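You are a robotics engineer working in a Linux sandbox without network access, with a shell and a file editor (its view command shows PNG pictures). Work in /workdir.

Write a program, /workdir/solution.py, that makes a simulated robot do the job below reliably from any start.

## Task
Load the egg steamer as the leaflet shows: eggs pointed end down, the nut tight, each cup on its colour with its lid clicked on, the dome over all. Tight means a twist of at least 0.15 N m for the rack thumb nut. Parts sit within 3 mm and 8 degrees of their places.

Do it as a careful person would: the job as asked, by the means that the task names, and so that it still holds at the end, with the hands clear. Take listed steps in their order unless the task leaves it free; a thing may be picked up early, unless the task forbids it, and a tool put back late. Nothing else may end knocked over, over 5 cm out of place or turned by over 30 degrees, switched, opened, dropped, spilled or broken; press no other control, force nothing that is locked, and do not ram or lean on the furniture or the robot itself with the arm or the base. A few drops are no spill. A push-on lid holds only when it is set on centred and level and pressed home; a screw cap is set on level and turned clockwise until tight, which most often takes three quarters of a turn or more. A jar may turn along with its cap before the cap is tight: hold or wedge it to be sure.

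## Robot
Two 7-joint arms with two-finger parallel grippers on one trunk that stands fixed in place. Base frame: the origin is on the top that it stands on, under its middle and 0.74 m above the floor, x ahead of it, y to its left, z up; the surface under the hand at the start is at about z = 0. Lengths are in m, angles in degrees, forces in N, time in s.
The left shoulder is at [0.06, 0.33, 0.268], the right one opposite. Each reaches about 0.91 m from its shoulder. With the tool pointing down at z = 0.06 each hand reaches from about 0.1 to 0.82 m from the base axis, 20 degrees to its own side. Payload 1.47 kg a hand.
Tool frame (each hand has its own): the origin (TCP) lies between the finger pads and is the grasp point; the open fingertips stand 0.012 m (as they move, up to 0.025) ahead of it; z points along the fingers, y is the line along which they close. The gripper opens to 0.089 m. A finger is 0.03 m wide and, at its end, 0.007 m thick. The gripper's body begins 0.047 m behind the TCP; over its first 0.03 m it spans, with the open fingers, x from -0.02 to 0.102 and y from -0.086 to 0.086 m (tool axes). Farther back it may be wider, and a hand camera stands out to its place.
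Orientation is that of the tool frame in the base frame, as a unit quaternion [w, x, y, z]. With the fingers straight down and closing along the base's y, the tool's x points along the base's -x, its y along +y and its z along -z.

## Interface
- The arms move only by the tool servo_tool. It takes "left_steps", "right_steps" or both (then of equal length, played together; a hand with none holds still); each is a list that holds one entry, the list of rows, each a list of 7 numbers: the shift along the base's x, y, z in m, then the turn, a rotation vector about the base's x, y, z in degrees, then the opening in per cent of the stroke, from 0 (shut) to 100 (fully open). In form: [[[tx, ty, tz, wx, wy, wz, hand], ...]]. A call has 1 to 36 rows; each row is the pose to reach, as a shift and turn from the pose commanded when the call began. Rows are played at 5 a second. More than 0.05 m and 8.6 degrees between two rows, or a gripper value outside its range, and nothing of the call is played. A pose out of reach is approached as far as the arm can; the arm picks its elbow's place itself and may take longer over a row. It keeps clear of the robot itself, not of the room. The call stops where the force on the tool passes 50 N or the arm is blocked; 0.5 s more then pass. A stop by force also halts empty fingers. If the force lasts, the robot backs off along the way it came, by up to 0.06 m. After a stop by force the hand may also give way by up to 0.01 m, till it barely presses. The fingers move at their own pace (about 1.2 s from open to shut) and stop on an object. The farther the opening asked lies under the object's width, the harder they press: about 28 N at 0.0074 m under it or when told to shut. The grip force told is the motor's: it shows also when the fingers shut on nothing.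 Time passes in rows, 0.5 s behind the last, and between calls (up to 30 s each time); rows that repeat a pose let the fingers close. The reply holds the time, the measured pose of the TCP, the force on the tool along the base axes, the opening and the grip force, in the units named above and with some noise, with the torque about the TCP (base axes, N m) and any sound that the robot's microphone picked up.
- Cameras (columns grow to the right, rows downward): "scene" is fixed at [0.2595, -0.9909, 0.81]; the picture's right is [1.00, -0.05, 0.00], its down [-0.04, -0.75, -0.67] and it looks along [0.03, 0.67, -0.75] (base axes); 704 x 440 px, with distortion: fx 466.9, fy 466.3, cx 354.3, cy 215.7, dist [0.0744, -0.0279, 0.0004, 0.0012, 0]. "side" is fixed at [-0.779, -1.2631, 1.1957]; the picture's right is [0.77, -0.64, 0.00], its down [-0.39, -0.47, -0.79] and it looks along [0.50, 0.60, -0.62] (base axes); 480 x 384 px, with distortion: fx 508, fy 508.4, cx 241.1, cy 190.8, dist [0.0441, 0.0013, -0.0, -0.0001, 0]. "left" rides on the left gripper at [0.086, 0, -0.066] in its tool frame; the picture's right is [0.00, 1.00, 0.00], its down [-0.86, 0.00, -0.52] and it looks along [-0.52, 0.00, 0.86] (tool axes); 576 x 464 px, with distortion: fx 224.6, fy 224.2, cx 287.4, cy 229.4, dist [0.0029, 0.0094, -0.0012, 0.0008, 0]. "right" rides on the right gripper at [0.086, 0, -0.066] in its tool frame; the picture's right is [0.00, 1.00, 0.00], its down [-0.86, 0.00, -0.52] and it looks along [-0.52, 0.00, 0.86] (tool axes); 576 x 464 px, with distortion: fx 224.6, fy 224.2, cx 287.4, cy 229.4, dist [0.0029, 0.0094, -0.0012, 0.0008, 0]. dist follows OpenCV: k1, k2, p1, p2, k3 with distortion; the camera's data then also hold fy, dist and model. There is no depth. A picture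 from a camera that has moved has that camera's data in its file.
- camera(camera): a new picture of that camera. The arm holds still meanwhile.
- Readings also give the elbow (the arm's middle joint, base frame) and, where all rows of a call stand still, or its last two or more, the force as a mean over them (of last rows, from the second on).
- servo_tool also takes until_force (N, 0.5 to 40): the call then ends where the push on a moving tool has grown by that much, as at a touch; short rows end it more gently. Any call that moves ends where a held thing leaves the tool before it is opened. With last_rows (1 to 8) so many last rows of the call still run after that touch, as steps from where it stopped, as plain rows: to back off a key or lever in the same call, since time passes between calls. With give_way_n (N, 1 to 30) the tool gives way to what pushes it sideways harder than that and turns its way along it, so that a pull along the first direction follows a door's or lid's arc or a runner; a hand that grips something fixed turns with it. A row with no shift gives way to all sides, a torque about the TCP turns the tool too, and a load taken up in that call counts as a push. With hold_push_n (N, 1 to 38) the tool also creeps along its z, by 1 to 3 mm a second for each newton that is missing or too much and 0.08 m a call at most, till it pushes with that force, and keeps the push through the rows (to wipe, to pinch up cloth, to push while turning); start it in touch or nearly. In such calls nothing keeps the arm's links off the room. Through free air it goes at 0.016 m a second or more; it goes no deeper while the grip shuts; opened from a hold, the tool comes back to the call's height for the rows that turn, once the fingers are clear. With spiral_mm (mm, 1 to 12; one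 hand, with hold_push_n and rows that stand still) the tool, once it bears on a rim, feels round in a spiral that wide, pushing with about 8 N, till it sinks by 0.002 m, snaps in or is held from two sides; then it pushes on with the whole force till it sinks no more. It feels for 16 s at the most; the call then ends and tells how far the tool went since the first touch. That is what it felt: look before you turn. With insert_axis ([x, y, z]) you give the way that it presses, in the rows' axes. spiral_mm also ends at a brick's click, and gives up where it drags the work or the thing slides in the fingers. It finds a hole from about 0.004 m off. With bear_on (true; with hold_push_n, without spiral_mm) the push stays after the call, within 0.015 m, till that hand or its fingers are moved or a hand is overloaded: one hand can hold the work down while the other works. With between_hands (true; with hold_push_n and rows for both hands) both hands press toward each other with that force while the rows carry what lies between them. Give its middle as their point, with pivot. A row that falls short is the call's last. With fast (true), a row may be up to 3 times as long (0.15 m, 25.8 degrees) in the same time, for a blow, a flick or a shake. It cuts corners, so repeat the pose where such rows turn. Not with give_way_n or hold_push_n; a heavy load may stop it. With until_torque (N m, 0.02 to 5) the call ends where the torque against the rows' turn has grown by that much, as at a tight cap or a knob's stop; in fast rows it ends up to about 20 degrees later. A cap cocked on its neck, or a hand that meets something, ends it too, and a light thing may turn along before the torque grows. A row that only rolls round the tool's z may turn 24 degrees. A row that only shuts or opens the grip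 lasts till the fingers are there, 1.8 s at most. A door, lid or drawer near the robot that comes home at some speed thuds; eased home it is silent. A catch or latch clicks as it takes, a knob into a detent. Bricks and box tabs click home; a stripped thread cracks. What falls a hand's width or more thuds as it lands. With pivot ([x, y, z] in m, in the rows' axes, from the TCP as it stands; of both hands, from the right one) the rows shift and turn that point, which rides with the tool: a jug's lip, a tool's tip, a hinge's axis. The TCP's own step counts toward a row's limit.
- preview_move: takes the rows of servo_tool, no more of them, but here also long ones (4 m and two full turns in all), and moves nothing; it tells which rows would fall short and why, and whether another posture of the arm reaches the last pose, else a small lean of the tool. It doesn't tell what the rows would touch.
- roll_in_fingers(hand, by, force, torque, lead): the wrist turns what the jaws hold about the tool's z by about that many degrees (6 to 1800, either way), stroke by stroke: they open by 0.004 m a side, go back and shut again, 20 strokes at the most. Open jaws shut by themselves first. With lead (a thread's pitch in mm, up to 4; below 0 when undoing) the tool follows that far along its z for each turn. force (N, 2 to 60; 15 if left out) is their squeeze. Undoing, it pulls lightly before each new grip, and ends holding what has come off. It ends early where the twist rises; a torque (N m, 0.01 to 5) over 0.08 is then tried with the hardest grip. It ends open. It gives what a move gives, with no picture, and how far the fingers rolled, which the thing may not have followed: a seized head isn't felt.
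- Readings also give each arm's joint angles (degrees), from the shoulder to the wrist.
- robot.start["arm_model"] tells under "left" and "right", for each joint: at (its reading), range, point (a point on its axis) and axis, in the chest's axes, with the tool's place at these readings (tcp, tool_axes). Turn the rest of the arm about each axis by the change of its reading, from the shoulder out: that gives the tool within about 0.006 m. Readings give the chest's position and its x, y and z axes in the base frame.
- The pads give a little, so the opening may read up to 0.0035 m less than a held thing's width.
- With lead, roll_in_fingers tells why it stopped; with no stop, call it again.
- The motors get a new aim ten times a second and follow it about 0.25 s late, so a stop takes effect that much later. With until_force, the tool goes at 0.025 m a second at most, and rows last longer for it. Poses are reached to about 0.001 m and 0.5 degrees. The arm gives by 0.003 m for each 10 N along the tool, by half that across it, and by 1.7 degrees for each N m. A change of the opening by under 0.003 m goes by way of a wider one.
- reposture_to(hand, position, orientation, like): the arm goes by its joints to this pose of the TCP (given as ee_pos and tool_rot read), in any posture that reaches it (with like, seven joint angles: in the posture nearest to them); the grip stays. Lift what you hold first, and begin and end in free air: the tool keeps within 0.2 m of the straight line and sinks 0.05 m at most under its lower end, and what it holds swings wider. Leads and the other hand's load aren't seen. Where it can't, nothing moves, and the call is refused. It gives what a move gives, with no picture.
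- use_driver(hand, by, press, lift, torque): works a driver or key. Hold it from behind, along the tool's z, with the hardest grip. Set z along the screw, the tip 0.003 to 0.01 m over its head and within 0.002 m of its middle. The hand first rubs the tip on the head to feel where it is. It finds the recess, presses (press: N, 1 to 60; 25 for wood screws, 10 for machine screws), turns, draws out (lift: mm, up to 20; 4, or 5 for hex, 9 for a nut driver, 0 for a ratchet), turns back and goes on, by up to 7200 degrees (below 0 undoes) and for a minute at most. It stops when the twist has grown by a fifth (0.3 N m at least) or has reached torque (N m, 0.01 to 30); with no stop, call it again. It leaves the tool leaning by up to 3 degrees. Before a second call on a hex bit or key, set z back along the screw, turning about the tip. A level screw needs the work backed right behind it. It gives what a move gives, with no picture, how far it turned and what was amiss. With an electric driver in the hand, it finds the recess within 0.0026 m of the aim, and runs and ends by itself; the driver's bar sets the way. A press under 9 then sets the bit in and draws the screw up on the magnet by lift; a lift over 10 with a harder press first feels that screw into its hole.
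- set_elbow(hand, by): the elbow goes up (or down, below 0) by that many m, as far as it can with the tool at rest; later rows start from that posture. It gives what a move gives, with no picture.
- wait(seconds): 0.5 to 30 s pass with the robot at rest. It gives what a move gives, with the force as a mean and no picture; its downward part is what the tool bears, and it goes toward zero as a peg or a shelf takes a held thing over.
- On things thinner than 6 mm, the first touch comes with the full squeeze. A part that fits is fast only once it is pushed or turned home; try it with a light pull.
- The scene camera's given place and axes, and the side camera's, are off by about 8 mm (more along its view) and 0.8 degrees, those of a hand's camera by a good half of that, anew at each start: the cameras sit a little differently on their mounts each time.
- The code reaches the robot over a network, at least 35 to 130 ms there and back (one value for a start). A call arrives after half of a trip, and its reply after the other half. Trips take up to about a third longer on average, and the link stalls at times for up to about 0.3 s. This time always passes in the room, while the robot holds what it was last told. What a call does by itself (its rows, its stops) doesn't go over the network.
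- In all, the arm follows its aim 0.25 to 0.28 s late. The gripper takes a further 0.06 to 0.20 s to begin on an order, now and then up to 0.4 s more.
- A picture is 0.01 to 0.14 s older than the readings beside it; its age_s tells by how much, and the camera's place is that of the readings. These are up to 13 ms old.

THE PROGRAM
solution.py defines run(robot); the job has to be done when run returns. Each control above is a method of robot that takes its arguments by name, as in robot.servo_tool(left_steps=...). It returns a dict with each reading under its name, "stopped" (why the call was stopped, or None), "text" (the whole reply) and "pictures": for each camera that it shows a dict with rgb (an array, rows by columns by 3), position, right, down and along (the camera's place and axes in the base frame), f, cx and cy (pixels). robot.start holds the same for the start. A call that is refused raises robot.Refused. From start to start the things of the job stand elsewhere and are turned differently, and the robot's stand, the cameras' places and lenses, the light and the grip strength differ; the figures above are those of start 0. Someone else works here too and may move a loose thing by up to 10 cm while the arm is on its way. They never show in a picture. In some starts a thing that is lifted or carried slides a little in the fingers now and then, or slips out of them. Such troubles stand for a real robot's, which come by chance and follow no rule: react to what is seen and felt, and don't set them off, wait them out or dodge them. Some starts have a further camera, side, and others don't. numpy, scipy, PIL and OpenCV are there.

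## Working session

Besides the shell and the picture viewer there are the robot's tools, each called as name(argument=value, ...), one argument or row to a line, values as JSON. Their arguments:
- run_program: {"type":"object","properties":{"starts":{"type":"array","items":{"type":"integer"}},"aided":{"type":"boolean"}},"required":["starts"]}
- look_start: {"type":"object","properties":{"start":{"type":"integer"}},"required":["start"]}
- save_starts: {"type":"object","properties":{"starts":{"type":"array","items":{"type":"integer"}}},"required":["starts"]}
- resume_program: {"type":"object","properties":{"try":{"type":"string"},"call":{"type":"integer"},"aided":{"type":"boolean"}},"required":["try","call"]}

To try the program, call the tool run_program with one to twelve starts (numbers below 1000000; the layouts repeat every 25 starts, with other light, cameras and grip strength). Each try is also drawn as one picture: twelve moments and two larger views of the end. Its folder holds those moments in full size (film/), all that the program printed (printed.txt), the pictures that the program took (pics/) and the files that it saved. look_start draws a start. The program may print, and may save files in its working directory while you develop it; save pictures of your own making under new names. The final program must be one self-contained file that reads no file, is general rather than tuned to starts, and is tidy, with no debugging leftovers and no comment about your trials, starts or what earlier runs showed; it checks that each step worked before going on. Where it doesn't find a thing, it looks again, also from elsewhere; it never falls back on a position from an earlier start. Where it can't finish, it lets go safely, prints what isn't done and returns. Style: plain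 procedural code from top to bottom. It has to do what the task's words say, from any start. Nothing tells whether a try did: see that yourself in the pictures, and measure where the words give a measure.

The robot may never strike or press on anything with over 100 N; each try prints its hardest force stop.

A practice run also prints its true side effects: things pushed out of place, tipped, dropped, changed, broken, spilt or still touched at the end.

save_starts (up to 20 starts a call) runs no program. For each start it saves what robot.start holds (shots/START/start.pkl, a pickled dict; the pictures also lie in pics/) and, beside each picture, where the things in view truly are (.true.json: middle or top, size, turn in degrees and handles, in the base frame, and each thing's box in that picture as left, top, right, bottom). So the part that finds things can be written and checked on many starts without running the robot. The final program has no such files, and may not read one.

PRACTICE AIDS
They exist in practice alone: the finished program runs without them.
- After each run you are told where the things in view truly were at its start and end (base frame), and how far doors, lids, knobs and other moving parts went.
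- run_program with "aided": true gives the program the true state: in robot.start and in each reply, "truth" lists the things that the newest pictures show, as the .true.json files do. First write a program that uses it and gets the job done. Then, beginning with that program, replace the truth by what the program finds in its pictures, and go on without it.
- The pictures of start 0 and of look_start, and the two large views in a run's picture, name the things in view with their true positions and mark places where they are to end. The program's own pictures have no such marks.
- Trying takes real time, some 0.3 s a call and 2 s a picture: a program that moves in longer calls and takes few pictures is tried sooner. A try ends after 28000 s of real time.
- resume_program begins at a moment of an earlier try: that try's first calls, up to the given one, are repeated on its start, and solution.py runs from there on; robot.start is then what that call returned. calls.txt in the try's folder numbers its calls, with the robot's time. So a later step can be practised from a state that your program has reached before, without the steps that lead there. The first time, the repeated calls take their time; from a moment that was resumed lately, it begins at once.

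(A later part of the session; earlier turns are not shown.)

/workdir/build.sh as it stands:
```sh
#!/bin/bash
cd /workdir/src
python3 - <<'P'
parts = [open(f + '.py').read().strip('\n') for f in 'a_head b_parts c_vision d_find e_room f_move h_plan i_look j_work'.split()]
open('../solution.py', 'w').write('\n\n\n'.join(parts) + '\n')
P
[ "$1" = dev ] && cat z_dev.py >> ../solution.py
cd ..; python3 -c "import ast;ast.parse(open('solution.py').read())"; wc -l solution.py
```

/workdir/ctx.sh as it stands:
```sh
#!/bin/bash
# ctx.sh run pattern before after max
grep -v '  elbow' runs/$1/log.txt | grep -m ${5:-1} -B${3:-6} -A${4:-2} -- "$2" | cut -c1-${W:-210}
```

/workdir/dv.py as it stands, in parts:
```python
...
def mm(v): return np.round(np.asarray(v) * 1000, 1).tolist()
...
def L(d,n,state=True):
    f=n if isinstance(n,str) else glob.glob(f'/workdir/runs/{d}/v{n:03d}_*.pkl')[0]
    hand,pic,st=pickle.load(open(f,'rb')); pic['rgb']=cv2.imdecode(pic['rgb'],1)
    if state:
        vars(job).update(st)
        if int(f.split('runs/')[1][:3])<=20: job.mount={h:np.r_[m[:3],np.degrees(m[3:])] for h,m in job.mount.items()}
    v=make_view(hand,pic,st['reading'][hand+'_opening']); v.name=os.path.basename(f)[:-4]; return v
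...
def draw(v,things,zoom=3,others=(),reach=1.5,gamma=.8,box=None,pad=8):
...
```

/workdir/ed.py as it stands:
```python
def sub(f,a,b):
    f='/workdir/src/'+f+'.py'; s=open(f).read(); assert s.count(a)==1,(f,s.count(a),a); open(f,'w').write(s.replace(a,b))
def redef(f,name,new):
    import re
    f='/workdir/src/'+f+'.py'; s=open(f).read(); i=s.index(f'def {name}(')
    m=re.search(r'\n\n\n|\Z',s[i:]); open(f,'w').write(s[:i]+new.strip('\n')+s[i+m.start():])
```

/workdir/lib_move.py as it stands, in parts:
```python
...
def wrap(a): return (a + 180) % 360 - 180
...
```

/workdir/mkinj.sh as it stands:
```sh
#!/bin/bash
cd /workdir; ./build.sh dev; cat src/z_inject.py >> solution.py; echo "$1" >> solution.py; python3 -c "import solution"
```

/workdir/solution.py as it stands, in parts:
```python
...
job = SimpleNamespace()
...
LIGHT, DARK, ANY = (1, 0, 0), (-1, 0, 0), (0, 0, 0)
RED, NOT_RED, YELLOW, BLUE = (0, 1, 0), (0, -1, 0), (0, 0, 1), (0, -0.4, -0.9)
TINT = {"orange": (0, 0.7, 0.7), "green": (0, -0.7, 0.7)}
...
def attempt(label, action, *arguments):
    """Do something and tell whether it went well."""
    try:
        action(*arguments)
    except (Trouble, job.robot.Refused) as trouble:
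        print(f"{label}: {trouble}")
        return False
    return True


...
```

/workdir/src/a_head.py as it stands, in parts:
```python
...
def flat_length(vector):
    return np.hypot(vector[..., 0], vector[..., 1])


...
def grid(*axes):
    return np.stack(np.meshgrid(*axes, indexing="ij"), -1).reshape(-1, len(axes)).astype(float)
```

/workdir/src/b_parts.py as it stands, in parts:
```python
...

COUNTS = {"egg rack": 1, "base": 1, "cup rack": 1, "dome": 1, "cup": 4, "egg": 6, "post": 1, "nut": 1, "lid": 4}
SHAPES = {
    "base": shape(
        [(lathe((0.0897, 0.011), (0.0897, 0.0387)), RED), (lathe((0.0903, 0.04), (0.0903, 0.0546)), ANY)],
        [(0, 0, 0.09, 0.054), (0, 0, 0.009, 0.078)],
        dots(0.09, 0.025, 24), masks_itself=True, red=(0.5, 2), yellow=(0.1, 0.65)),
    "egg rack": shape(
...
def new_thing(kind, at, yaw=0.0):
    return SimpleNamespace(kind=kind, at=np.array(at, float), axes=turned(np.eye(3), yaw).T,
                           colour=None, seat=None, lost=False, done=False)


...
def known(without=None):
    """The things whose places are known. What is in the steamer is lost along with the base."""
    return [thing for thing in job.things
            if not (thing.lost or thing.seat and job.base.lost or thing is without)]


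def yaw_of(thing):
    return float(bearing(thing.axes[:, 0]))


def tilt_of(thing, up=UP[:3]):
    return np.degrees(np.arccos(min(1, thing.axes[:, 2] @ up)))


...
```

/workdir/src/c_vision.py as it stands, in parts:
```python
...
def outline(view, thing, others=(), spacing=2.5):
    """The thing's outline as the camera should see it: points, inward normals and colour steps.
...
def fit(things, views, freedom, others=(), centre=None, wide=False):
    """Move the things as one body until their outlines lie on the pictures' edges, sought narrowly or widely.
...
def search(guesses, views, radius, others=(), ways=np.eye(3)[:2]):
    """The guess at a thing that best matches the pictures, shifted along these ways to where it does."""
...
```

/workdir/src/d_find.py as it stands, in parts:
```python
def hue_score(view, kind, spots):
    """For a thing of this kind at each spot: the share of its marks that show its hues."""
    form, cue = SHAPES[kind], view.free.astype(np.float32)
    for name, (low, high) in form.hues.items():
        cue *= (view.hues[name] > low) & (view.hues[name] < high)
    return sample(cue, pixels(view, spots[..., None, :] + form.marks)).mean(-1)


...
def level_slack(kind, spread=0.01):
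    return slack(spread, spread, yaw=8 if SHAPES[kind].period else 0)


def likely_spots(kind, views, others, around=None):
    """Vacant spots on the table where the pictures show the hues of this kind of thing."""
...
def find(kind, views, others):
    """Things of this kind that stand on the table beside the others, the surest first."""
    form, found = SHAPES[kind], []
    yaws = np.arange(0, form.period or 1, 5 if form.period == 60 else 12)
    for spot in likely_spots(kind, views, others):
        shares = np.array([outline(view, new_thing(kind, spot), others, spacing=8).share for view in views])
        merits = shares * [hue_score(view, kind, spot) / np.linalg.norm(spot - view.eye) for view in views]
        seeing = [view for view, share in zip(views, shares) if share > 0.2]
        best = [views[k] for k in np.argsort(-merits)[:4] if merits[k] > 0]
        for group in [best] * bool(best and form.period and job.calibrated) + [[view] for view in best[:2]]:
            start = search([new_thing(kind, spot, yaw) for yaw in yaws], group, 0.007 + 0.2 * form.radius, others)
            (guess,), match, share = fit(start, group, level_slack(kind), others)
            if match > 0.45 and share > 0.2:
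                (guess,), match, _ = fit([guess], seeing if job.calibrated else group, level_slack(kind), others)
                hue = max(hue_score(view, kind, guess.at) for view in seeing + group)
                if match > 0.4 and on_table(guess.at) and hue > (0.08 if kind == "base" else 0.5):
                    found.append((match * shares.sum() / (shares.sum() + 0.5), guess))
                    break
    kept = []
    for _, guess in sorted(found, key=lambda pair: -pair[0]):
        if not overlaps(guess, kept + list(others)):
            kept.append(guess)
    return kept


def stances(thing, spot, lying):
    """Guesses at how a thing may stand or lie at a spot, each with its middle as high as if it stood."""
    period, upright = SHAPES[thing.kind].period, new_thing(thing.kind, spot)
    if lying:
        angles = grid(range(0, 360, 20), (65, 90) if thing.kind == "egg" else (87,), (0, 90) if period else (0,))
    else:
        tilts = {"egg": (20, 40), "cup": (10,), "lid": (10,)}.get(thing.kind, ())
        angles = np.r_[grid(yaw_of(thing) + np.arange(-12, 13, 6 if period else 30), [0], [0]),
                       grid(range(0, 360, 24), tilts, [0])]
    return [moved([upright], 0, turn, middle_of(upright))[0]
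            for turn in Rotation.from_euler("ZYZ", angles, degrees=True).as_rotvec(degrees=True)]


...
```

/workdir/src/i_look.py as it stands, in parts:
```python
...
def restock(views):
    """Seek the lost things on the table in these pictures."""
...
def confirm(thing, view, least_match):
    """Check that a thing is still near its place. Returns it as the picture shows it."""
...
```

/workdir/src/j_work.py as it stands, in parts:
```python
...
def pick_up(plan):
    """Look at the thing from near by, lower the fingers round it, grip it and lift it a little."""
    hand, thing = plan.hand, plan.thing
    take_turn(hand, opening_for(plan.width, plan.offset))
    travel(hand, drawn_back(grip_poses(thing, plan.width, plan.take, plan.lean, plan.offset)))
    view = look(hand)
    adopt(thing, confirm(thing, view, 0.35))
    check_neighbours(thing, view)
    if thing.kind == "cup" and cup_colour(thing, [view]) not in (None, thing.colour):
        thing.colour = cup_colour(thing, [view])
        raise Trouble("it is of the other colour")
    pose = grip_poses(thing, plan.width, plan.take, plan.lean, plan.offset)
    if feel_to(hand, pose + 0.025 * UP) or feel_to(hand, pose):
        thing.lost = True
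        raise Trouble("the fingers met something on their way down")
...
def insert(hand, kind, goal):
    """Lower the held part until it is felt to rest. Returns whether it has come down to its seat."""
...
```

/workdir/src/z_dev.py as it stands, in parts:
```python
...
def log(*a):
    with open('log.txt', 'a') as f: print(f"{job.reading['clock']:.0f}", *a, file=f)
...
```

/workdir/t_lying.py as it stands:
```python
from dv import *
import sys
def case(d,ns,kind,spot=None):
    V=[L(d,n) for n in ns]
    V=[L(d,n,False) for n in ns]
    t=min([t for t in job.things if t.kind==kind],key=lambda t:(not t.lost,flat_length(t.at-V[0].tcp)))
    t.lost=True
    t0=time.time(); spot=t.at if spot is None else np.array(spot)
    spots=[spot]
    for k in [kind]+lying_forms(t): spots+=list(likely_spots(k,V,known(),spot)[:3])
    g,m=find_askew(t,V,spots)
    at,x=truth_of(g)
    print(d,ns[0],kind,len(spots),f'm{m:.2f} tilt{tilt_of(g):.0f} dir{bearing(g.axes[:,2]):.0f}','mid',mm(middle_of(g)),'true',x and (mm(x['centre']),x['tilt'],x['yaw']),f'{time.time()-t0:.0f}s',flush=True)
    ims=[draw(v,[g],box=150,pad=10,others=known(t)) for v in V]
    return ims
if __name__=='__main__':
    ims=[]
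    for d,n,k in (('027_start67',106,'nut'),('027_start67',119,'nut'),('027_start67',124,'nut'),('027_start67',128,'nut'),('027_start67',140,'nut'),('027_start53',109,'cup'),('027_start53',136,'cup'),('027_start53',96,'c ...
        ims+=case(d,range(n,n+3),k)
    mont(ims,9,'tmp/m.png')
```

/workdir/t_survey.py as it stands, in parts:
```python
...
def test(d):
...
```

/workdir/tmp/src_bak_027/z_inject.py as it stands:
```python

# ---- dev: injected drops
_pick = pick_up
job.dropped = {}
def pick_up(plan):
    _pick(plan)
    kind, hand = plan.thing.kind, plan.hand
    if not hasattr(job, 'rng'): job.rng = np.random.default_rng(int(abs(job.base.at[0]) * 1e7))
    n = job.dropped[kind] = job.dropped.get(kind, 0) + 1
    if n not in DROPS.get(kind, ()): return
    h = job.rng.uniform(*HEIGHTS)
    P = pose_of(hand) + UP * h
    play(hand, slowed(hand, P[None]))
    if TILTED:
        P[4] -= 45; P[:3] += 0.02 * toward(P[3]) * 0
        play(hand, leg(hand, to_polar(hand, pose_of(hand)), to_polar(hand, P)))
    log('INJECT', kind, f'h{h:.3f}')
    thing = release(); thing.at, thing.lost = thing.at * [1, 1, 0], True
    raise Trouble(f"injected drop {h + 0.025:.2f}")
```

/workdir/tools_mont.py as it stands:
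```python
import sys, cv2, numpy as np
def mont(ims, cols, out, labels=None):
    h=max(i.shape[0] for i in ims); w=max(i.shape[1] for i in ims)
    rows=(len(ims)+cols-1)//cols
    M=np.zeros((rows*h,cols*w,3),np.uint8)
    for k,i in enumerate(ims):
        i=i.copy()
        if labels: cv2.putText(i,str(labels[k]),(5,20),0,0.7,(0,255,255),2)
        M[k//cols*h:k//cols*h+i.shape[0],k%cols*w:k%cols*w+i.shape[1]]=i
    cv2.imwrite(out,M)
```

```bash
cd /workdir && python3 - <<'E'
from ed import *
sub('b_parts','np.arccos(min(1, thing.axes[:, 2] @ up))','np.arccos(np.clip(thing.axes[:, 2] @ up, -1, 1))')
E
grep -n "arccos\|np.sqrt" src/[a-j]_*.py | cut -c1-170; grep -n "askew\|INJECT\|PLAN\|!!\|reach" runs/033_start66/log.txt | cut -c1-220 | sed -n 4,40p;  ./mkinj.sh "DROPS={'nut':(1,),'cup':(1,)}; HEIGHTS=(0.0,0.01); TILTED=True; SKIP=('egg','lid','dome')"
```

```text
src/b_parts.py:121:    return np.degrees(np.arccos(np.clip(thing.axes[:, 2] @ up, -1, 1)))
src/b_parts.py:142:    return np.sqrt(0.055**2 - (opening / 2 - 0.009)**2) - 0.030
src/e_room.py:44:            gaps = np.maximum(np.sqrt((x[:, near] - cx)**2 + (y[:, near] - cy)**2) - radius, z[:, near] - top)
src/e_room.py:57:        bend = np.arccos(np.clip((span**2 + 0.3512**2 - 0.2977**2) / (2 * span * 0.3512), -1, 1))
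src/e_room.py:62:    return span, np.degrees(np.arccos((forearm * axis).sum(-1))), np.degrees(np.abs(roll))
83:298 PLAN nut left lean 25 w 0.0256 off [0.0, 0.0] take 354 leave 306 cost 1.2 [185.8, 313.4, 0.0] call 131
91:332 INJECT nut h0.002
93:334 !! do_step Trouble injected drop 0.03
101:394 askew nut 3 3 m0.75 tilt178 [172.0, 351.5, 19.1] terr[-1.0, -0.5, 19.1] tilt180
102:394 PLAN nut right lean 115 w 0.0256 off [0.0, 0.0] take 300 leave 186 cost 6.4 [172.0, 351.5, 19.1] call 169
104:424    servo_tool right [0.2136, 0.2665, 0.3033] [-1.4, 1.1, -0.7]  ['right hand out of reach, approached as far as the arm can: row 3 (row 3: the arm would meet the other arm; short by 0.004 m and 0.']
105:424 !! play Trouble the arm fell short of its aim
106:424 PLAN nut left lean 120 w 0.0256 off [7.0, 12.0] take 204 leave 186 cost 7.4 [172.0, 351.5, 19.1] call 176
117:492 !! do_step Trouble it has to be gripped anew
118:494 PLAN nut right lean -65 w 0.0256 off [0.0, 0.0] take 24 leave 210 cost 4.8 [399.4, 196.6, 14.3] call 202
154:753 PLAN cup right lean 25 w 0.0455 off [0.0, 0.0] take 306 leave 102 cost 1.0 [196.8, -419.6, 0.0] call 248
161:789 INJECT cup h0.001
163:790 !! do_step Trouble injected drop 0.03
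170:823 askew cup 3 4 m0.75 tilt179 [218.3, -367.9, 30.1] terr[-0.7, 0.1, 30.1] tilt180
174:854 askew cup 3 4 m0.77 tilt179 [217.8, -368.3, 29.6] terr[-1.2, -0.3, 29.6] tilt180
175:854 PLAN cup right lean 10 w 0.0455 off [0.0, 0.0] take 12 leave 174 cost 0.2 [274.9, -331.6, 0.0] call 291
194:899 PLAN cup right lean 10 w 0.0455 off [0.0, 0.0] take 300 leave 48 cost 0.4 [355.3, -320.5, 0.0] call 313
213:941 PLAN cup right lean 20 w 0.0455 off [0.0, 0.0] take 6 leave 30 cost 1.2 [174.0, -268.9, 0.0] call 335
232:980 PLAN cup right lean 120 w 0.0455 off [0.0, 0.0] take 78 leave 252 cost 5.3 [217.8, -368.3, 29.6] call 356
244:1044 !! do_step Trouble it has to be gripped anew
245:1046 PLAN cup right lean -65 w 0.0455 off [0.0, 0.0] take 258 leave 12 cost 4.5 [404.0, 193.8, 22.9] call 379
1710 solution.py
```

run_program(
  starts=[60,71],
  aided=true,
)

```text
start 60: the program ran to its end; ended at 1163 s after 408 calls; force stops 0; side effects: none; picture: runs/034_start60/film.png
truly, at the start (base frame, m): egg steamer base middle [0.361, -0.162, 0.039], turned -81.0 degrees; egg rack middle [0.384, 0.084, 0.01], turned -76.0 degrees; brown egg middle [0.137, 0.054, 0.032], turned -89.0 degrees; brown egg middle [0.137, -0.004, 0.032], turned -89.0 degrees; brown egg middle [0.138, -0.062, 0.032], turned -89.0 degrees; brown egg middle [0.195, 0.055, 0.032], turned -89.0 degrees; brown egg middle [0.195, -0.003, 0.032], turned -89.0 degrees; brown egg middle [0.196, -0.061, 0.032], turned -89.0 degrees; tier post middle [0.271, 0.26, 0.041], turned -107.0 degrees; cup rack middle [0.406, 0.325, 0.01], turned -103.0 degrees; green egg bite cup middle [0.17, -0.24, 0.015], turned -75.0 degrees; orange egg bite cup middle [0.197, -0.352, 0.015], turned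 -125.0 degrees; green egg bite cup middle [0.344, -0.318, 0.015], turned -54.0 degrees; orange egg bite cup middle [0.34, -0.416, 0.015], turned -88.0 degrees; steamer dome middle [0.488, -0.386, 0.075], turned -96.0 degrees; rack thumb nut middle [0.22, 0.275, 0.009], turned -101.0 degrees
truly, at the end (base frame, m): egg steamer base middle [0.361, -0.162, 0.039], turned -81.0 degrees; egg rack middle [0.361, -0.162, 0.05], turned -80.0 degrees; brown egg middle [0.137, 0.054, 0.032], turned -89.0 degrees; brown egg middle [0.137, -0.004, 0.032], turned -89.0 degrees; brown egg middle [0.138, -0.062, 0.032], turned -89.0 degrees; brown egg middle [0.195, 0.055, 0.032], turned -89.0 degrees; brown egg middle [0.195, -0.003, 0.032], turned -89.0 degrees; brown egg middle [0.196, -0.061, 0.032], turned -89.0 degrees; tier post middle [0.361, -0.162, 0.101], turned -84.0 degrees; cup rack middle [0.361, -0.162, 0.118], turned -84.0 degrees; green egg bite cup middle [0.399, -0.193, 0.127], turned 164.0 degrees; orange egg bite cup middle [0.331, -0.2, 0.127], turned -35.0 degrees; green egg bite cup middle [0.323, -0.132, 0.127], turned -6.0 degrees; orange egg bite cup middle [0.391, -0.124, 0.127], turned 78.0 degrees; steamer dome middle [0.488, -0.386, 0.075], turned -96.0 degrees; rack thumb nut middle [0.361, -0.162, 0.137], turned 35.0 degrees
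post: it is not where it was seen last
cup rack: it is not where it was seen last
nut: injected drop 0.03
nut: it has to be gripped anew
cup: injected drop 0.03
The steamer is loaded.

start 71: the program ran to its end; ended at 1004 s after 373 calls; force stops 0; side effects: none; picture: runs/034_start71/film.png
truly, at the start (base frame, m): egg steamer base middle [0.369, -0.163, 0.039], turned -74.0 degrees; egg rack middle [0.451, 0.104, 0.01], turned -75.0 degrees; brown egg middle [0.19, 0.159, 0.032], turned -113.0 degrees; brown egg middle [0.167, 0.106, 0.032], turned -113.0 degrees; brown egg middle [0.144, 0.053, 0.032], turned -113.0 degrees; brown egg middle [0.244, 0.136, 0.032], turned -113.0 degrees; brown egg middle [0.221, 0.083, 0.032], turned -113.0 degrees; brown egg middle [0.198, 0.03, 0.032], turned -113.0 degrees; tier post middle [0.2, 0.256, 0.041], turned -58.0 degrees; cup rack middle [0.42, 0.324, 0.01], turned -115.0 degrees; green egg bite cup middle [0.225, -0.325, 0.015], turned -118.0 degrees; orange egg bite cup middle [0.262, -0.409, 0.015], turned -100.0 degrees; green egg bite cup middle [0.304, -0.324, 0.015], turned -84.0 degrees; orange egg bite cup middle [0.343, -0.416, 0.015], turned -95.0 degrees; steamer dome middle [0.492, -0.42, 0.075], turned -110.0 degrees; rack thumb nut middle [0.314, 0.187, 0.009], turned -113.0 degrees
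truly, at the end (base frame, m): egg steamer base middle [0.368, -0.162, 0.039], turned -75.0 degrees; egg rack middle [0.368, -0.162, 0.05], turned -75.0 degrees; brown egg middle [0.19, 0.159, 0.032], turned -113.0 degrees; brown egg middle [0.167, 0.106, 0.032], turned -113.0 degrees; brown egg middle [0.144, 0.053, 0.032], turned -113.0 degrees; brown egg middle [0.244, 0.136, 0.032], turned -113.0 degrees; brown egg middle [0.221, 0.083, 0.032], turned -113.0 degrees; brown egg middle [0.198, 0.03, 0.032], turned -113.0 degrees; tier post middle [0.368, -0.162, 0.101], turned 102.0 degrees; cup rack middle [0.368, -0.162, 0.118], turned -78.0 degrees; green egg bite cup middle [0.409, -0.189, 0.127], turned 176.0 degrees; orange egg bite cup middle [0.395, -0.122, 0.127], turned -17.0 degrees; green egg bite cup middle [0.328, -0.136, 0.127], turned -126.0 degrees; orange egg bite cup middle [0.342, -0.204, 0.127], turned 158.0 degrees; steamer dome middle [0.492, -0.42, 0.075], turned -110.0 degrees; rack thumb nut middle [0.368, -0.162, 0.137], turned 111.0 degrees
nut: injected drop 0.03
nut: it has to be gripped anew
cup: injected drop 0.03
The steamer is loaded.
```

```bash
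cd /workdir && grep -h "roll_in_fingers" runs/034_start60/log.txt | cut -c1-420; grep -h "askew" runs/034_*/log.txt | cut -c1-110; python3 - <<'E'
from ed import *
sub('j_work','''    """Do something and tell whether it went well."""
    try:
        action(*arguments)
    except (Trouble, job.robot.Refused) as trouble:''','''    """Do something and tell whether it went well. A refused call or a fit with no solution counts as a trouble."""
    try:
        action(*arguments)
    except (Trouble, job.robot.Refused, ValueError) as trouble:''')
E
./build.sh; awk 'length>120{print FILENAME": "FNR}' solution.py; python3 -m pyflakes solution.py 2>&1 | head; python3 - <<'E'
import ast,re
s=open('/workdir/solution.py').read(); t=ast.parse(s)
names=[n.name for n in t.body if isinstance(n,ast.FunctionDef)]+[x.id for n in t.body if isinstance(n,ast.Assign) for tg in n.targets for x in ast.walk(tg) if isinstance(x,ast.Name)]
print('unused:',[n for n in names if len(re.findall(r'\b'+n+r'\b',s))<2])
print(re.findall(r'open\(|pickle|truth|TODO|debug|log\(',s))
E
cp solution.py tmp/solution_035.py; rm -rf tmp/src_bak_035; cp -r src tmp/src_bak_035; df -h /workdir | tail -1
```

```text
801    roll_in_fingers right [0.3611, -0.1625, 0.1605] [-0.5, 0.1, -0.2]  ['fingers rolled: 1080.0', 'strokes: 7']
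863    roll_in_fingers right [0.3595, -0.1623, 0.1585] [0.9, 0.2, 0.3]  ['fingers rolled: 920.0', 'strokes: 6']
888    roll_in_fingers right [0.3599, -0.1625, 0.1581] [0.7, -0.5, -0.6]  ['fingers rolled: 146.0', 'strokes: 3', 'stopped: the twist at the wrist rose to the torque asked for']
252 askew post 3 7 m0.41 tilt5 [271.6, 263.8, -0.1] terr[0.6, 3.8, -0.1] tilt0 yaw89.3
346 askew post 3 7 m0.31 tilt80 [334.0, -89.3, 2.7] terr[63.0, -349.3, 2.7] tilt0 yaw-1.8
373 askew post 3 7 m0.40 tilt2 [387.8, -74.2, -8.7] terr[116.8, -334.2, -8.7] tilt0 yaw85.9
454 askew cup rack 3 2 m0.84 tilt0 [497.2, 343.8, 0.0] terr[0.2, 0.8, 0.0] tilt0 yaw0.4
584 askew nut 3 3 m0.79 tilt86 [214.1, 251.2, 12.6] terr[9.1, 0.2, 17.6] tilt86
963 askew cup 3 5 m0.79 tilt88 [344.7, -402.7, 22.2] terr[12.7, 9.3, 27.2] tilt87
397 askew nut 3 3 m0.63 tilt177 [318.0, 97.3, 19.5] terr[1.0, -0.7, 19.5] tilt180
793 askew cup 3 4 m0.79 tilt88 [262.2, -407.9, 22.3] terr[-1.8, 14.1, 32.3] tilt87
1635 solution.py
python3.13: No module named pyflakes
unused: ['run', 'NOT_RED']
[]
/dev/vda        252G  4.3G   77G   6% /
```

```bash
cd /workdir && W=150 ./ctx.sh 034_start60 "PLAN post" 1 44 1; W=150 ./ctx.sh 033_start60 "PLAN post" 0 6 1; grep -h "sight post" runs/02[6-9]_*/log.txt runs/03*/log.txt | awk '{print $4}' | sort | uniq -c | head -12 | tr '\n' ' '
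```

```text
202    on_seat egg rack True [-0.1, 0.0, 0.3] tilt0.1 terr[-0.0, -0.1, 0.3] tilt0 yaw0.3
202 PLAN post right lean 5 w 0.019 off [0.0, 0.0] take 180 leave 180 cost 0.1 [267.4, 268.7, 0.0] call 87
208 look 21 pick_up right call 89
208    sight post m0.34 s1.00 d [0.1, 0.1, 0.0] terr[-3.4, 8.8, 0.0] tilt0 yaw76.5
208 !! pick_up Trouble it is not where it was seen last
230    reposture_to right [0.2147, -0.9095, 0.3203] [-0.3, -0.3, 0.8]  []
240 look 22 look_at left call 98
245 look 23 look_at left call 100
252 look 24 look_at left call 103
252 askew post 3 7 m0.41 tilt5 [271.6, 263.8, -0.1] terr[0.6, 3.8, -0.1] tilt0 yaw89.3
276    reposture_to left [0.2146, 0.9098, 0.3501] [0.9, 0.7, -0.4]  []
284 look 25 survey right call 110
288 look 26 survey right call 113
292 look 27 survey right call 115
295 look 28 survey right call 117
300    reposture_to right [0.2153, -0.9094, 0.3201] [0.0, -0.4, -0.1]  []
315 look 29 survey left call 125
318 look 30 survey left call 127
322 look 31 survey left call 129
324 look 32 survey left call 131
331 look 33 look_at left call 133
336 look 34 look_at left call 135
346 look 35 look_at left call 138
346 askew post 3 7 m0.31 tilt80 [334.0, -89.3, 2.7] terr[63.0, -349.3, 2.7] tilt0 yaw-1.8
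358 look 36 look_at left call 140
363 look 37 look_at left call 142
373 look 38 look_at left call 145
373 askew post 3 7 m0.40 tilt2 [387.8, -74.2, -8.7] terr[116.8, -334.2, -8.7] tilt0 yaw85.9
373 restock []
373 PLAN post left lean 10 w 0.0256 off [0.0, 0.0] take 270 leave 90 cost 0.4 [270.9, 261.2, 0.0] call 145
390 look 39 pick_up left call 147
390    sight post m0.76 s1.00 d [-0.1, -0.6, 0.0] terr[-0.2, 0.6, 0.0] tilt0 yaw-0.4
396 look 40 pick_up left call 151
396    sight post m0.77 s0.88 d [-0.2, 0.2, 0.0] terr[-0.4, 0.8, 0.0] tilt0 yaw0.3
397    fingers 0.006600000000000002 0.0262 25.0
408 look 41 set_down left call 156
408    held post m0.62 d [0.0, 0.1, 0.3] tilt0.4 terr[-0.0, 0.2, 0.3] tilt1 yaw0.0
408    track 2 m0.89 s0.89 [-0.2, 0.3, 0.0] y-0.0 terr[-0.2, 0.2, 0.0] tilt0 yaw0.3
414    servo_tool left [0.3626, -0.1621, 0.1136] [-0.6, -0.4, 0.4] TOUCH []
414    insert post True [-0.2, -0.5, 0.3] 
416    fingers 0.033600000000000005 0.0341 0.0
419 look 42 check_seated left call 161
419    track 3 m0.88 s0.95 [-0.1, 0.1, 0.0] y-0.0 terr[-0.2, 0.3, 0.0] tilt0 yaw0.3
419    fit post m0.58 s0.95 [360.5, -161.8, 60.1] terr[-0.5, 0.2, 0.1] tilt0 yaw0.0
419    on_seat post True [-0.0, -0.2, 0.1] tilt0.7 terr[-0.5, 0.2, 0.1] tilt0 yaw0.0
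419    on_seat post True [-0.0, -0.2, 0.1] tilt0.7 terr[-0.5, 0.2, 0.1] tilt0 yaw0.0
203 PLAN post right lean 5 w 0.0256 off [0.0, 0.0] take 270 leave 90 cost 0.3 [270.8, 261.4, 0.0] call 85
209 look 21 pick_up right call 87
209    sight post m0.73 s1.00 d [0.5, -0.9, 0.0] terr[0.3, 0.5, 0.0] tilt0 yaw-0.1
214 look 22 pick_up right call 90
214    sight post m0.76 s0.84 d [-0.4, 0.3, 0.0] terr[-0.1, 0.8, 0.0] tilt0 yaw-0.3
216    fingers 0.006600000000000002 0.0261 24.4
226 look 23 set_down right call 95
      1 m0.34       2 m0.69       2 m0.70       1 m0.71       3 m0.72       5 m0.73       4 m0.74       7 m0.75       8 m0.76       3 m0.77       5 m0.78       4 m0.79 
```

```bash
cd /workdir && python3 - <<'E'
import glob,re,collections,numpy as np
D=collections.defaultdict(list)
for f in glob.glob('runs/02[6-9]_*/log.txt')+glob.glob('runs/03*/log.txt'):
    kind=None
    for l in open(f):
        m=re.search(r'PLAN (.*?) (left|right)',l)
        if m: kind=m.group(1); continue
        m=re.search(r'sight (.*?) m([\d.]+) s([\d.]+) d (\[.*?\]) (.*)',l)
        if m and m.group(1)==kind:
            D[kind].append((float(m.group(2)),float(m.group(3)),m.group(5)[4:],f[5:17])); kind=None
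for k,v in D.items():
    v.sort(); print(k,len(v),np.percentile([x[0] for x in v],[5,25,50]).round(2))
    for x in v:
        if .2<x[0]<.56 and 'tilt1' not in x[2]: print('    ',x)
E
```

```text
egg rack 42 [0.95 0.96 0.98]
egg 125 [0.82 0.9  0.91]
post 32 [0.71 0.75 0.76]
     (0.34, 1.0, '[-3.4, 8.8, 0.0] tilt0 yaw76.5', '034_start60/')
cup rack 29 [0.68 0.72 0.74]
nut 44 [0.32 0.8  0.9 ]
     (0.26, 1.0, '[-2.5, 1.8, 7.9] tilt86', '027_start67/')
     (0.28, 1.0, '[-0.4, 1.0, 8.0] tilt86', '027_start67/')
     (0.31, 1.0, '[-1.3, 1.0, 5.0] tilt86', '027_start67/')
     (0.4, 1.0, '[-1.8, 1.4, 5.0] tilt86', '027_start67/')
     (0.49, 1.0, '[-0.7, 3.1, 8.6] tilt86', '027_start67/')
cup 95 [0.49 0.66 0.74]
     (0.53, 1.0, '[0.8, -0.1, 0.0] tilt0', '026_start30/')
lid 58 [0.86 0.89 0.91]
dome 16 [0.46 0.69 0.75]
```

```bash
cd /workdir && export OMP_NUM_THREADS=1; cat > tmp/pp.py <<'E'
import sys; sys.path.insert(0,'/workdir')
from dv import *
d='034_start60'
L(d,16)
V=[L(d,n,False) for n in range(16)]
t=[t for t in job.things if t.kind=='post'][0]
true=new_thing('post',[.271,.26,0],-107)
ims=[]
for v in V:
    s=outline(v,true,known(t)).share
    if s>.2:
        print(v.name,f'{s:.2f} dist{np.linalg.norm(v.eye-true.at):.2f}', [round(fit([x],[v],level_slack('post',.0005),known(t))[1],2) for x in (t,true)], round(float(hue_score(v,'post',true.at)),2))
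        ims+=[draw(v,[t],box=180,pad=14,others=known(t))]
print([ (mm(g.at),round(yaw_of(g))) for g in find('post',V,known(t))], likely_spots('post',V,known(t))[:3])
mont(ims,7,'tmp/m.png')
E
python3 tmp/pp.py
```

```text
v004_survey 1.00 dist0.48 [np.float64(0.25), np.float64(0.56)] 1.0
v005_survey 0.97 dist0.59 [np.float64(0.27), np.float64(0.67)] 0.99
v006_survey 1.00 dist0.43 [np.float64(0.26), np.float64(0.65)] 1.0
v007_survey 1.00 dist0.45 [np.float64(0.23), np.float64(0.63)] 1.0
v009_measure_cameras 0.96 dist0.33 [np.float64(0.48), np.float64(0.5)] 1.0
v010_measure_cameras 1.00 dist0.36 [np.float64(0.62), np.float64(0.55)] 1.0
v011_measure_cameras 0.72 dist0.28 [np.float64(0.38), np.float64(0.67)] 0.75
v012_measure_cameras 0.71 dist0.36 [np.float64(0.38), np.float64(0.7)] 0.57
v013_measure_cameras 1.00 dist0.32 [np.float64(0.48), np.float64(0.61)] 1.0
v015_measure_cameras 0.32 dist0.25 [np.float64(0.21), np.float64(0.4)] 0.5
[([270.5, 261.5, 0.0], 74)] [[ 0.275  0.26   0.   ]
 [ 0.22   0.025  0.   ]
 [ 0.22  -0.03   0.   ]]
```

View /workdir/tmp/m.png

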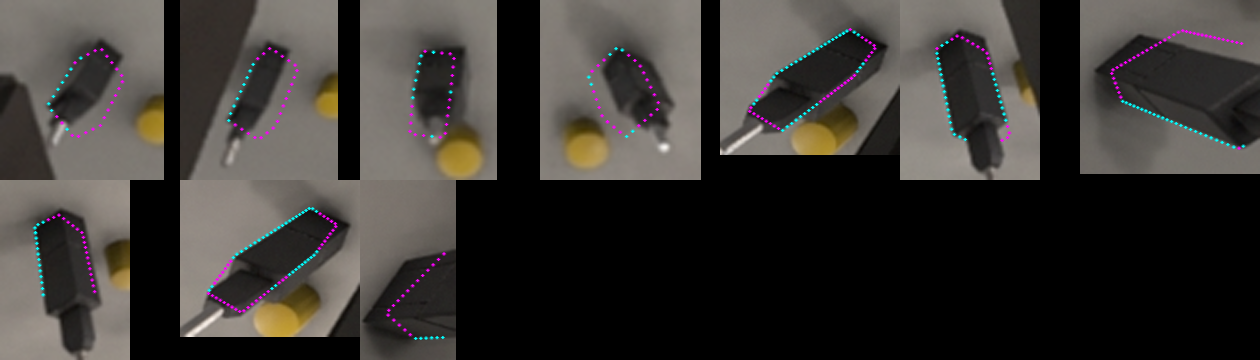

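```bash
cd /workdir && export OMP_NUM_THREADS=1; cat t_survey.py | head -30; cat > tmp/pp.py <<'E'
import sys; sys.path.insert(0,'/workdir')
from dv import *
for d in sys.argv[1:]:
    d=os.path.basename(d)
    try: L(d,16)
    except Exception: continue
    V=[L(d,n,False) for n in range(16)]
    old=[(t.kind,t.at.copy(),yaw_of(t)) for t in known()]
    for t in job.things: t.lost=True
    job.tray=np.empty((0,5)); t0=time.time()
    restock(V)
    out=[]
    for t in job.things:
        if t.lost: out.append('LOST '+t.kind); continue
        C=[o for o in old if o[0]==t.kind]
        if not C: continue
        k,at,y=min(C,key=lambda o:flat_length(o[1]-t.at))
        dy=wrap(yaw_of(t)-y,180) if SHAPES[k].period else 0
        if flat_length(at-t.at)>.0015 or abs(dy)>3: out.append(f'{k} {mm(t.at-at)} y{dy:.0f}')
    print(d,f'{time.time()-t0:.0f}s',out,flush=True)
E
python3 tmp/pp.py 034_start60
python3 - <<'E'
from ed import *
sub('b_parts','"egg": 6, "post": 1, "nut": 1, "lid": 4}','"egg": 6, "nut": 1, "post": 1, "lid": 4}')
sub('d_find','''                    found.append((match * shares.sum() / (shares.sum() + 0.5), guess))
                    break
''','''                    found.append((match * shares.sum() / (shares.sum() + 0.5), guess))
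                    if match > 0.55:
                        break
''')
sub('d_find','''        angles = np.r_[grid(yaw_of(thing) + np.arange(-12, 13, 6 if period else 30), [0], [0]),
                       grid(range(0, 360, 24), tilts, [0])]
''','''        turns = np.arange(0, 180, 12) if thing.kind == "post" else np.arange(-12, 13, 6 if period else 30)
        angles = np.r_[grid(yaw_of(thing) + turns, [0], [0]), grid(range(0, 360, 24), tilts, [0])]
''')
sub('j_work','confirm(thing, view, 0.35)','confirm(thing, view, 0.45)')
E
python3 -c "
from t_lying import *
case('034_start60',range(22,25),'post')"
python3 tmp/pp.py runs/034_* runs/026_* > tmp/o1.txt & python3 tmp/pp.py runs/02[79]_* runs/030_* runs/033_* > tmp/o2.txt; wait; cat tmp/o1.txt tmp/o2.txt | tr '\n' ';'
```

```text
from dv import *
import sys,json
def alltruth(d):
    T=[]
    for f in sorted(glob.glob(f'/workdir/runs/{d}/v0[01]*.pkl'))[:16]:
        for x in pickle.load(open(f,'rb'))[2]['truth'] or []:
            if not any(np.linalg.norm(np.array(x['centre'])-o['centre'])<.005 for o in T): T.append(x)
    return T
def test(d):
    F=sorted(glob.glob(f'/workdir/runs/{d}/v*.pkl'))
    st=pickle.load(open(F[15],'rb'))[2]
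    begin(SimpleNamespace(start=None)); job.balance=st['balance']; job.truth=alltruth(d)
    views=[L(d,f,False) for f in F[:16]]
    t0=time.time()
    rack=job.things[0]
    g=find('egg rack',views[:8],[])
    if not g: return print(d,'no rack')
    adopt(rack,g[0])
    ok=[calibrate(h,rack,[v for v in views if v.hand==h]) for h in HANDS]; job.calibrated=True
    settle_hub(rack,views); t1=time.time()
    restock(views)
    out=f'{d} {ok} {t1-t0:.0f}s {time.time()-t1:.0f}s lost {[t.kind for t in job.things if t.lost]}'
    for k in COUNTS:
        es=[]
        for t in job.things:
            if t.kind==k and not t.lost:
                at,x=truth_of(t)
                if at is None or (k=='lid' and np.linalg.norm(at-t.at)>.03): continue
                e=np.linalg.norm((at-t.at)[:2])*1e3; es.append(e)
                if SHAPES[k].period and abs(wrap(yaw_of(t)-x['yaw'],180))>3: out+=f' YAW {k} {wrap(yaw_of(t)-x["yaw"],180):.0f}'
034_start60 20s ['post [3.1, -7.2, 0.0] y-75']
034_start60 22 post 7 m0.76 tilt0 dir0 mid [271.0, 260.8, 23.7] true ([271.0, 260.0, 41.0], 0, -107.0) 1s
034_start60 20s ['post [3.1, -7.2, 0.0] y-75'];034_start71 20s [];026_start25 22s [];026_start27 22s [];026_start29 21s [];026_start30 22s [];026_start31 25s [];026_start32 21s [];026_start34 22s ['post [-0.1, 0.2, 0.0] y8'];026_start36 20s [];026_start38 22s [];026_start40 21s [];026_start48 20s [];026_start49 22s [];027_start51 21s [];027_start53 21s [];027_start58 22s [];027_start60 20s [];027_start62 22s [];027_start67 24s ['post [0.2, -0.5, 0.0] y5'];029_start108 23s [];029_start112 21s ['egg rack [1.7, -0.3, 0.0] y-0'];030_start60 20s [];030_start62 21s [];030_start64 21s [];030_start66 21s [];033_start60 21s [];033_start66 21s [];033_start71 22s [];
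```

```bash
cd /workdir && export OMP_NUM_THREADS=1; cat > tmp/pq.py <<'E'
import sys; sys.path.insert(0,'/workdir')
import dv
from dv import *
if sys.argv[1]=='old':
    for f in ('b_parts','d_find'): exec(open(f'/workdir/tmp/src_bak_035/{f}.py').read(),vars(dv))
_f=dv.fit
def f(things,views,*a,**k):
    r=_f(things,views,*a,**k)
    if things[0].kind=='post' and flat_length(things[0].at-[.271,.26,0])<.04: print('  ',[v.name[2:4] for v in views],mm(things[0].at),round(yaw_of(things[0])),'->',mm(r[0][0].at),round(yaw_of(r[0][0])),f'{r[1]:.2f}')
    return r
dv.fit=f
import t_survey
t_survey.test('034_start60')
E
python3 tmp/pq.py old > tmp/o1.txt & python3 tmp/pq.py new > tmp/o2.txt; wait; cat tmp/o1.txt tmp/o2.txt | cut -c1-220
```

```text
Traceback (most recent call last):
  File "/workdir/tmp/pq.py", line 12, in <module>
    import t_survey
  File "/workdir/t_survey.py", line 34, in <module>
    for d in sys.argv[1:]: test(d)
                           ~~~~^^^
  File "/workdir/t_survey.py", line 11, in test
    st=pickle.load(open(F[15],'rb'))[2]
                        ~^^^^
IndexError: list index out of range
Traceback (most recent call last):
  File "/workdir/tmp/pq.py", line 12, in <module>
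    import t_survey
  File "/workdir/t_survey.py", line 34, in <module>
    for d in sys.argv[1:]: test(d)
                           ~~~~^^^
  File "/workdir/t_survey.py", line 11, in test
    st=pickle.load(open(F[15],'rb'))[2]
                        ~^^^^
IndexError: list index out of range
```

```bash
cd /workdir && export OMP_NUM_THREADS=1; sed -i 's/^import t_survey/sys.argv=sys.argv[:1]\nimport t_survey/' tmp/pq.py; python3 tmp/pq.py old > tmp/o1.txt & python3 tmp/pq.py new > tmp/o2.txt; wait; cat tmp/o1.txt tmp/o2.txt | cut -c1-220
```

```text
   ['09', '10', '13', '06'] [270.0, 265.5, 0.0] 144 -> [269.0, 266.9, 0.0] 147 0.45
   ['09'] [266.2, 269.6, 0.0] 144 -> [267.3, 269.4, 0.0] 148 0.48
   ['04', '05', '06', '07', '09', '10', '11', '12', '13', '15'] [267.3, 269.4, 0.0] 148 -> [267.4, 268.7, 0.0] 149 0.41
034_start60 [np.True_, np.True_] 2s 16s lost [] egg rack:0.7 base:0.6 cup rack:1.3 dome:0.2 cup:1.4 egg:1.0 YAW post 76 post:9.4 nut:1.6
   ['09', '10', '13', '06'] [270.0, 265.5, 0.0] 144 -> [269.0, 266.9, 0.0] 147 0.45
   ['09'] [266.2, 269.6, 0.0] 144 -> [267.3, 269.4, 0.0] 148 0.48
   ['04', '05', '06', '07', '09', '10', '11', '12', '13', '15'] [267.3, 269.4, 0.0] 148 -> [267.4, 268.7, 0.0] 149 0.41
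   ['10'] [270.0, 260.0, 0.0] 60 -> [269.9, 263.1, 0.0] 69 0.81
   ['04', '05', '06', '07', '09', '10', '11', '12', '13', '15'] [269.9, 263.1, 0.0] 69 -> [270.6, 261.5, 0.0] 72 0.76
034_start60 [np.True_, np.True_] 3s 16s lost [] egg rack:0.7 base:0.6 cup rack:1.3 dome:0.2 cup:1.4 egg:1.0 nut:1.6 post:1.6
```

```bash
cd /workdir && python3 - <<'E'
from ed import *
sub('b_parts','RED, NOT_RED, YELLOW, BLUE = (0, 1, 0), (0, -1, 0), (0, 0, 1), (0, -0.4, -0.9)','RED, YELLOW, BLUE = (0, 1, 0), (0, 0, 1), (0, -0.4, -0.9)')
E
./build.sh; awk 'length>120{print FILENAME": "FNR}' solution.py; cp solution.py tmp/solution_035.py; rm -rf tmp/src_bak_035; cp -r src tmp/src_bak_035; md5sum solution.py; tail -5 solution.py
```

```text
1636 solution.py
8051cc244b95b2717fa062d3fef15237  solution.py
            attempt("putting back", put_back)
            attempt("letting go", let_go)
    for hand in HANDS:
        attempt("parking", park, hand)
    print("Not done: " + ", ".join(steps_left()) if steps_left() else "The steamer is loaded.")
```

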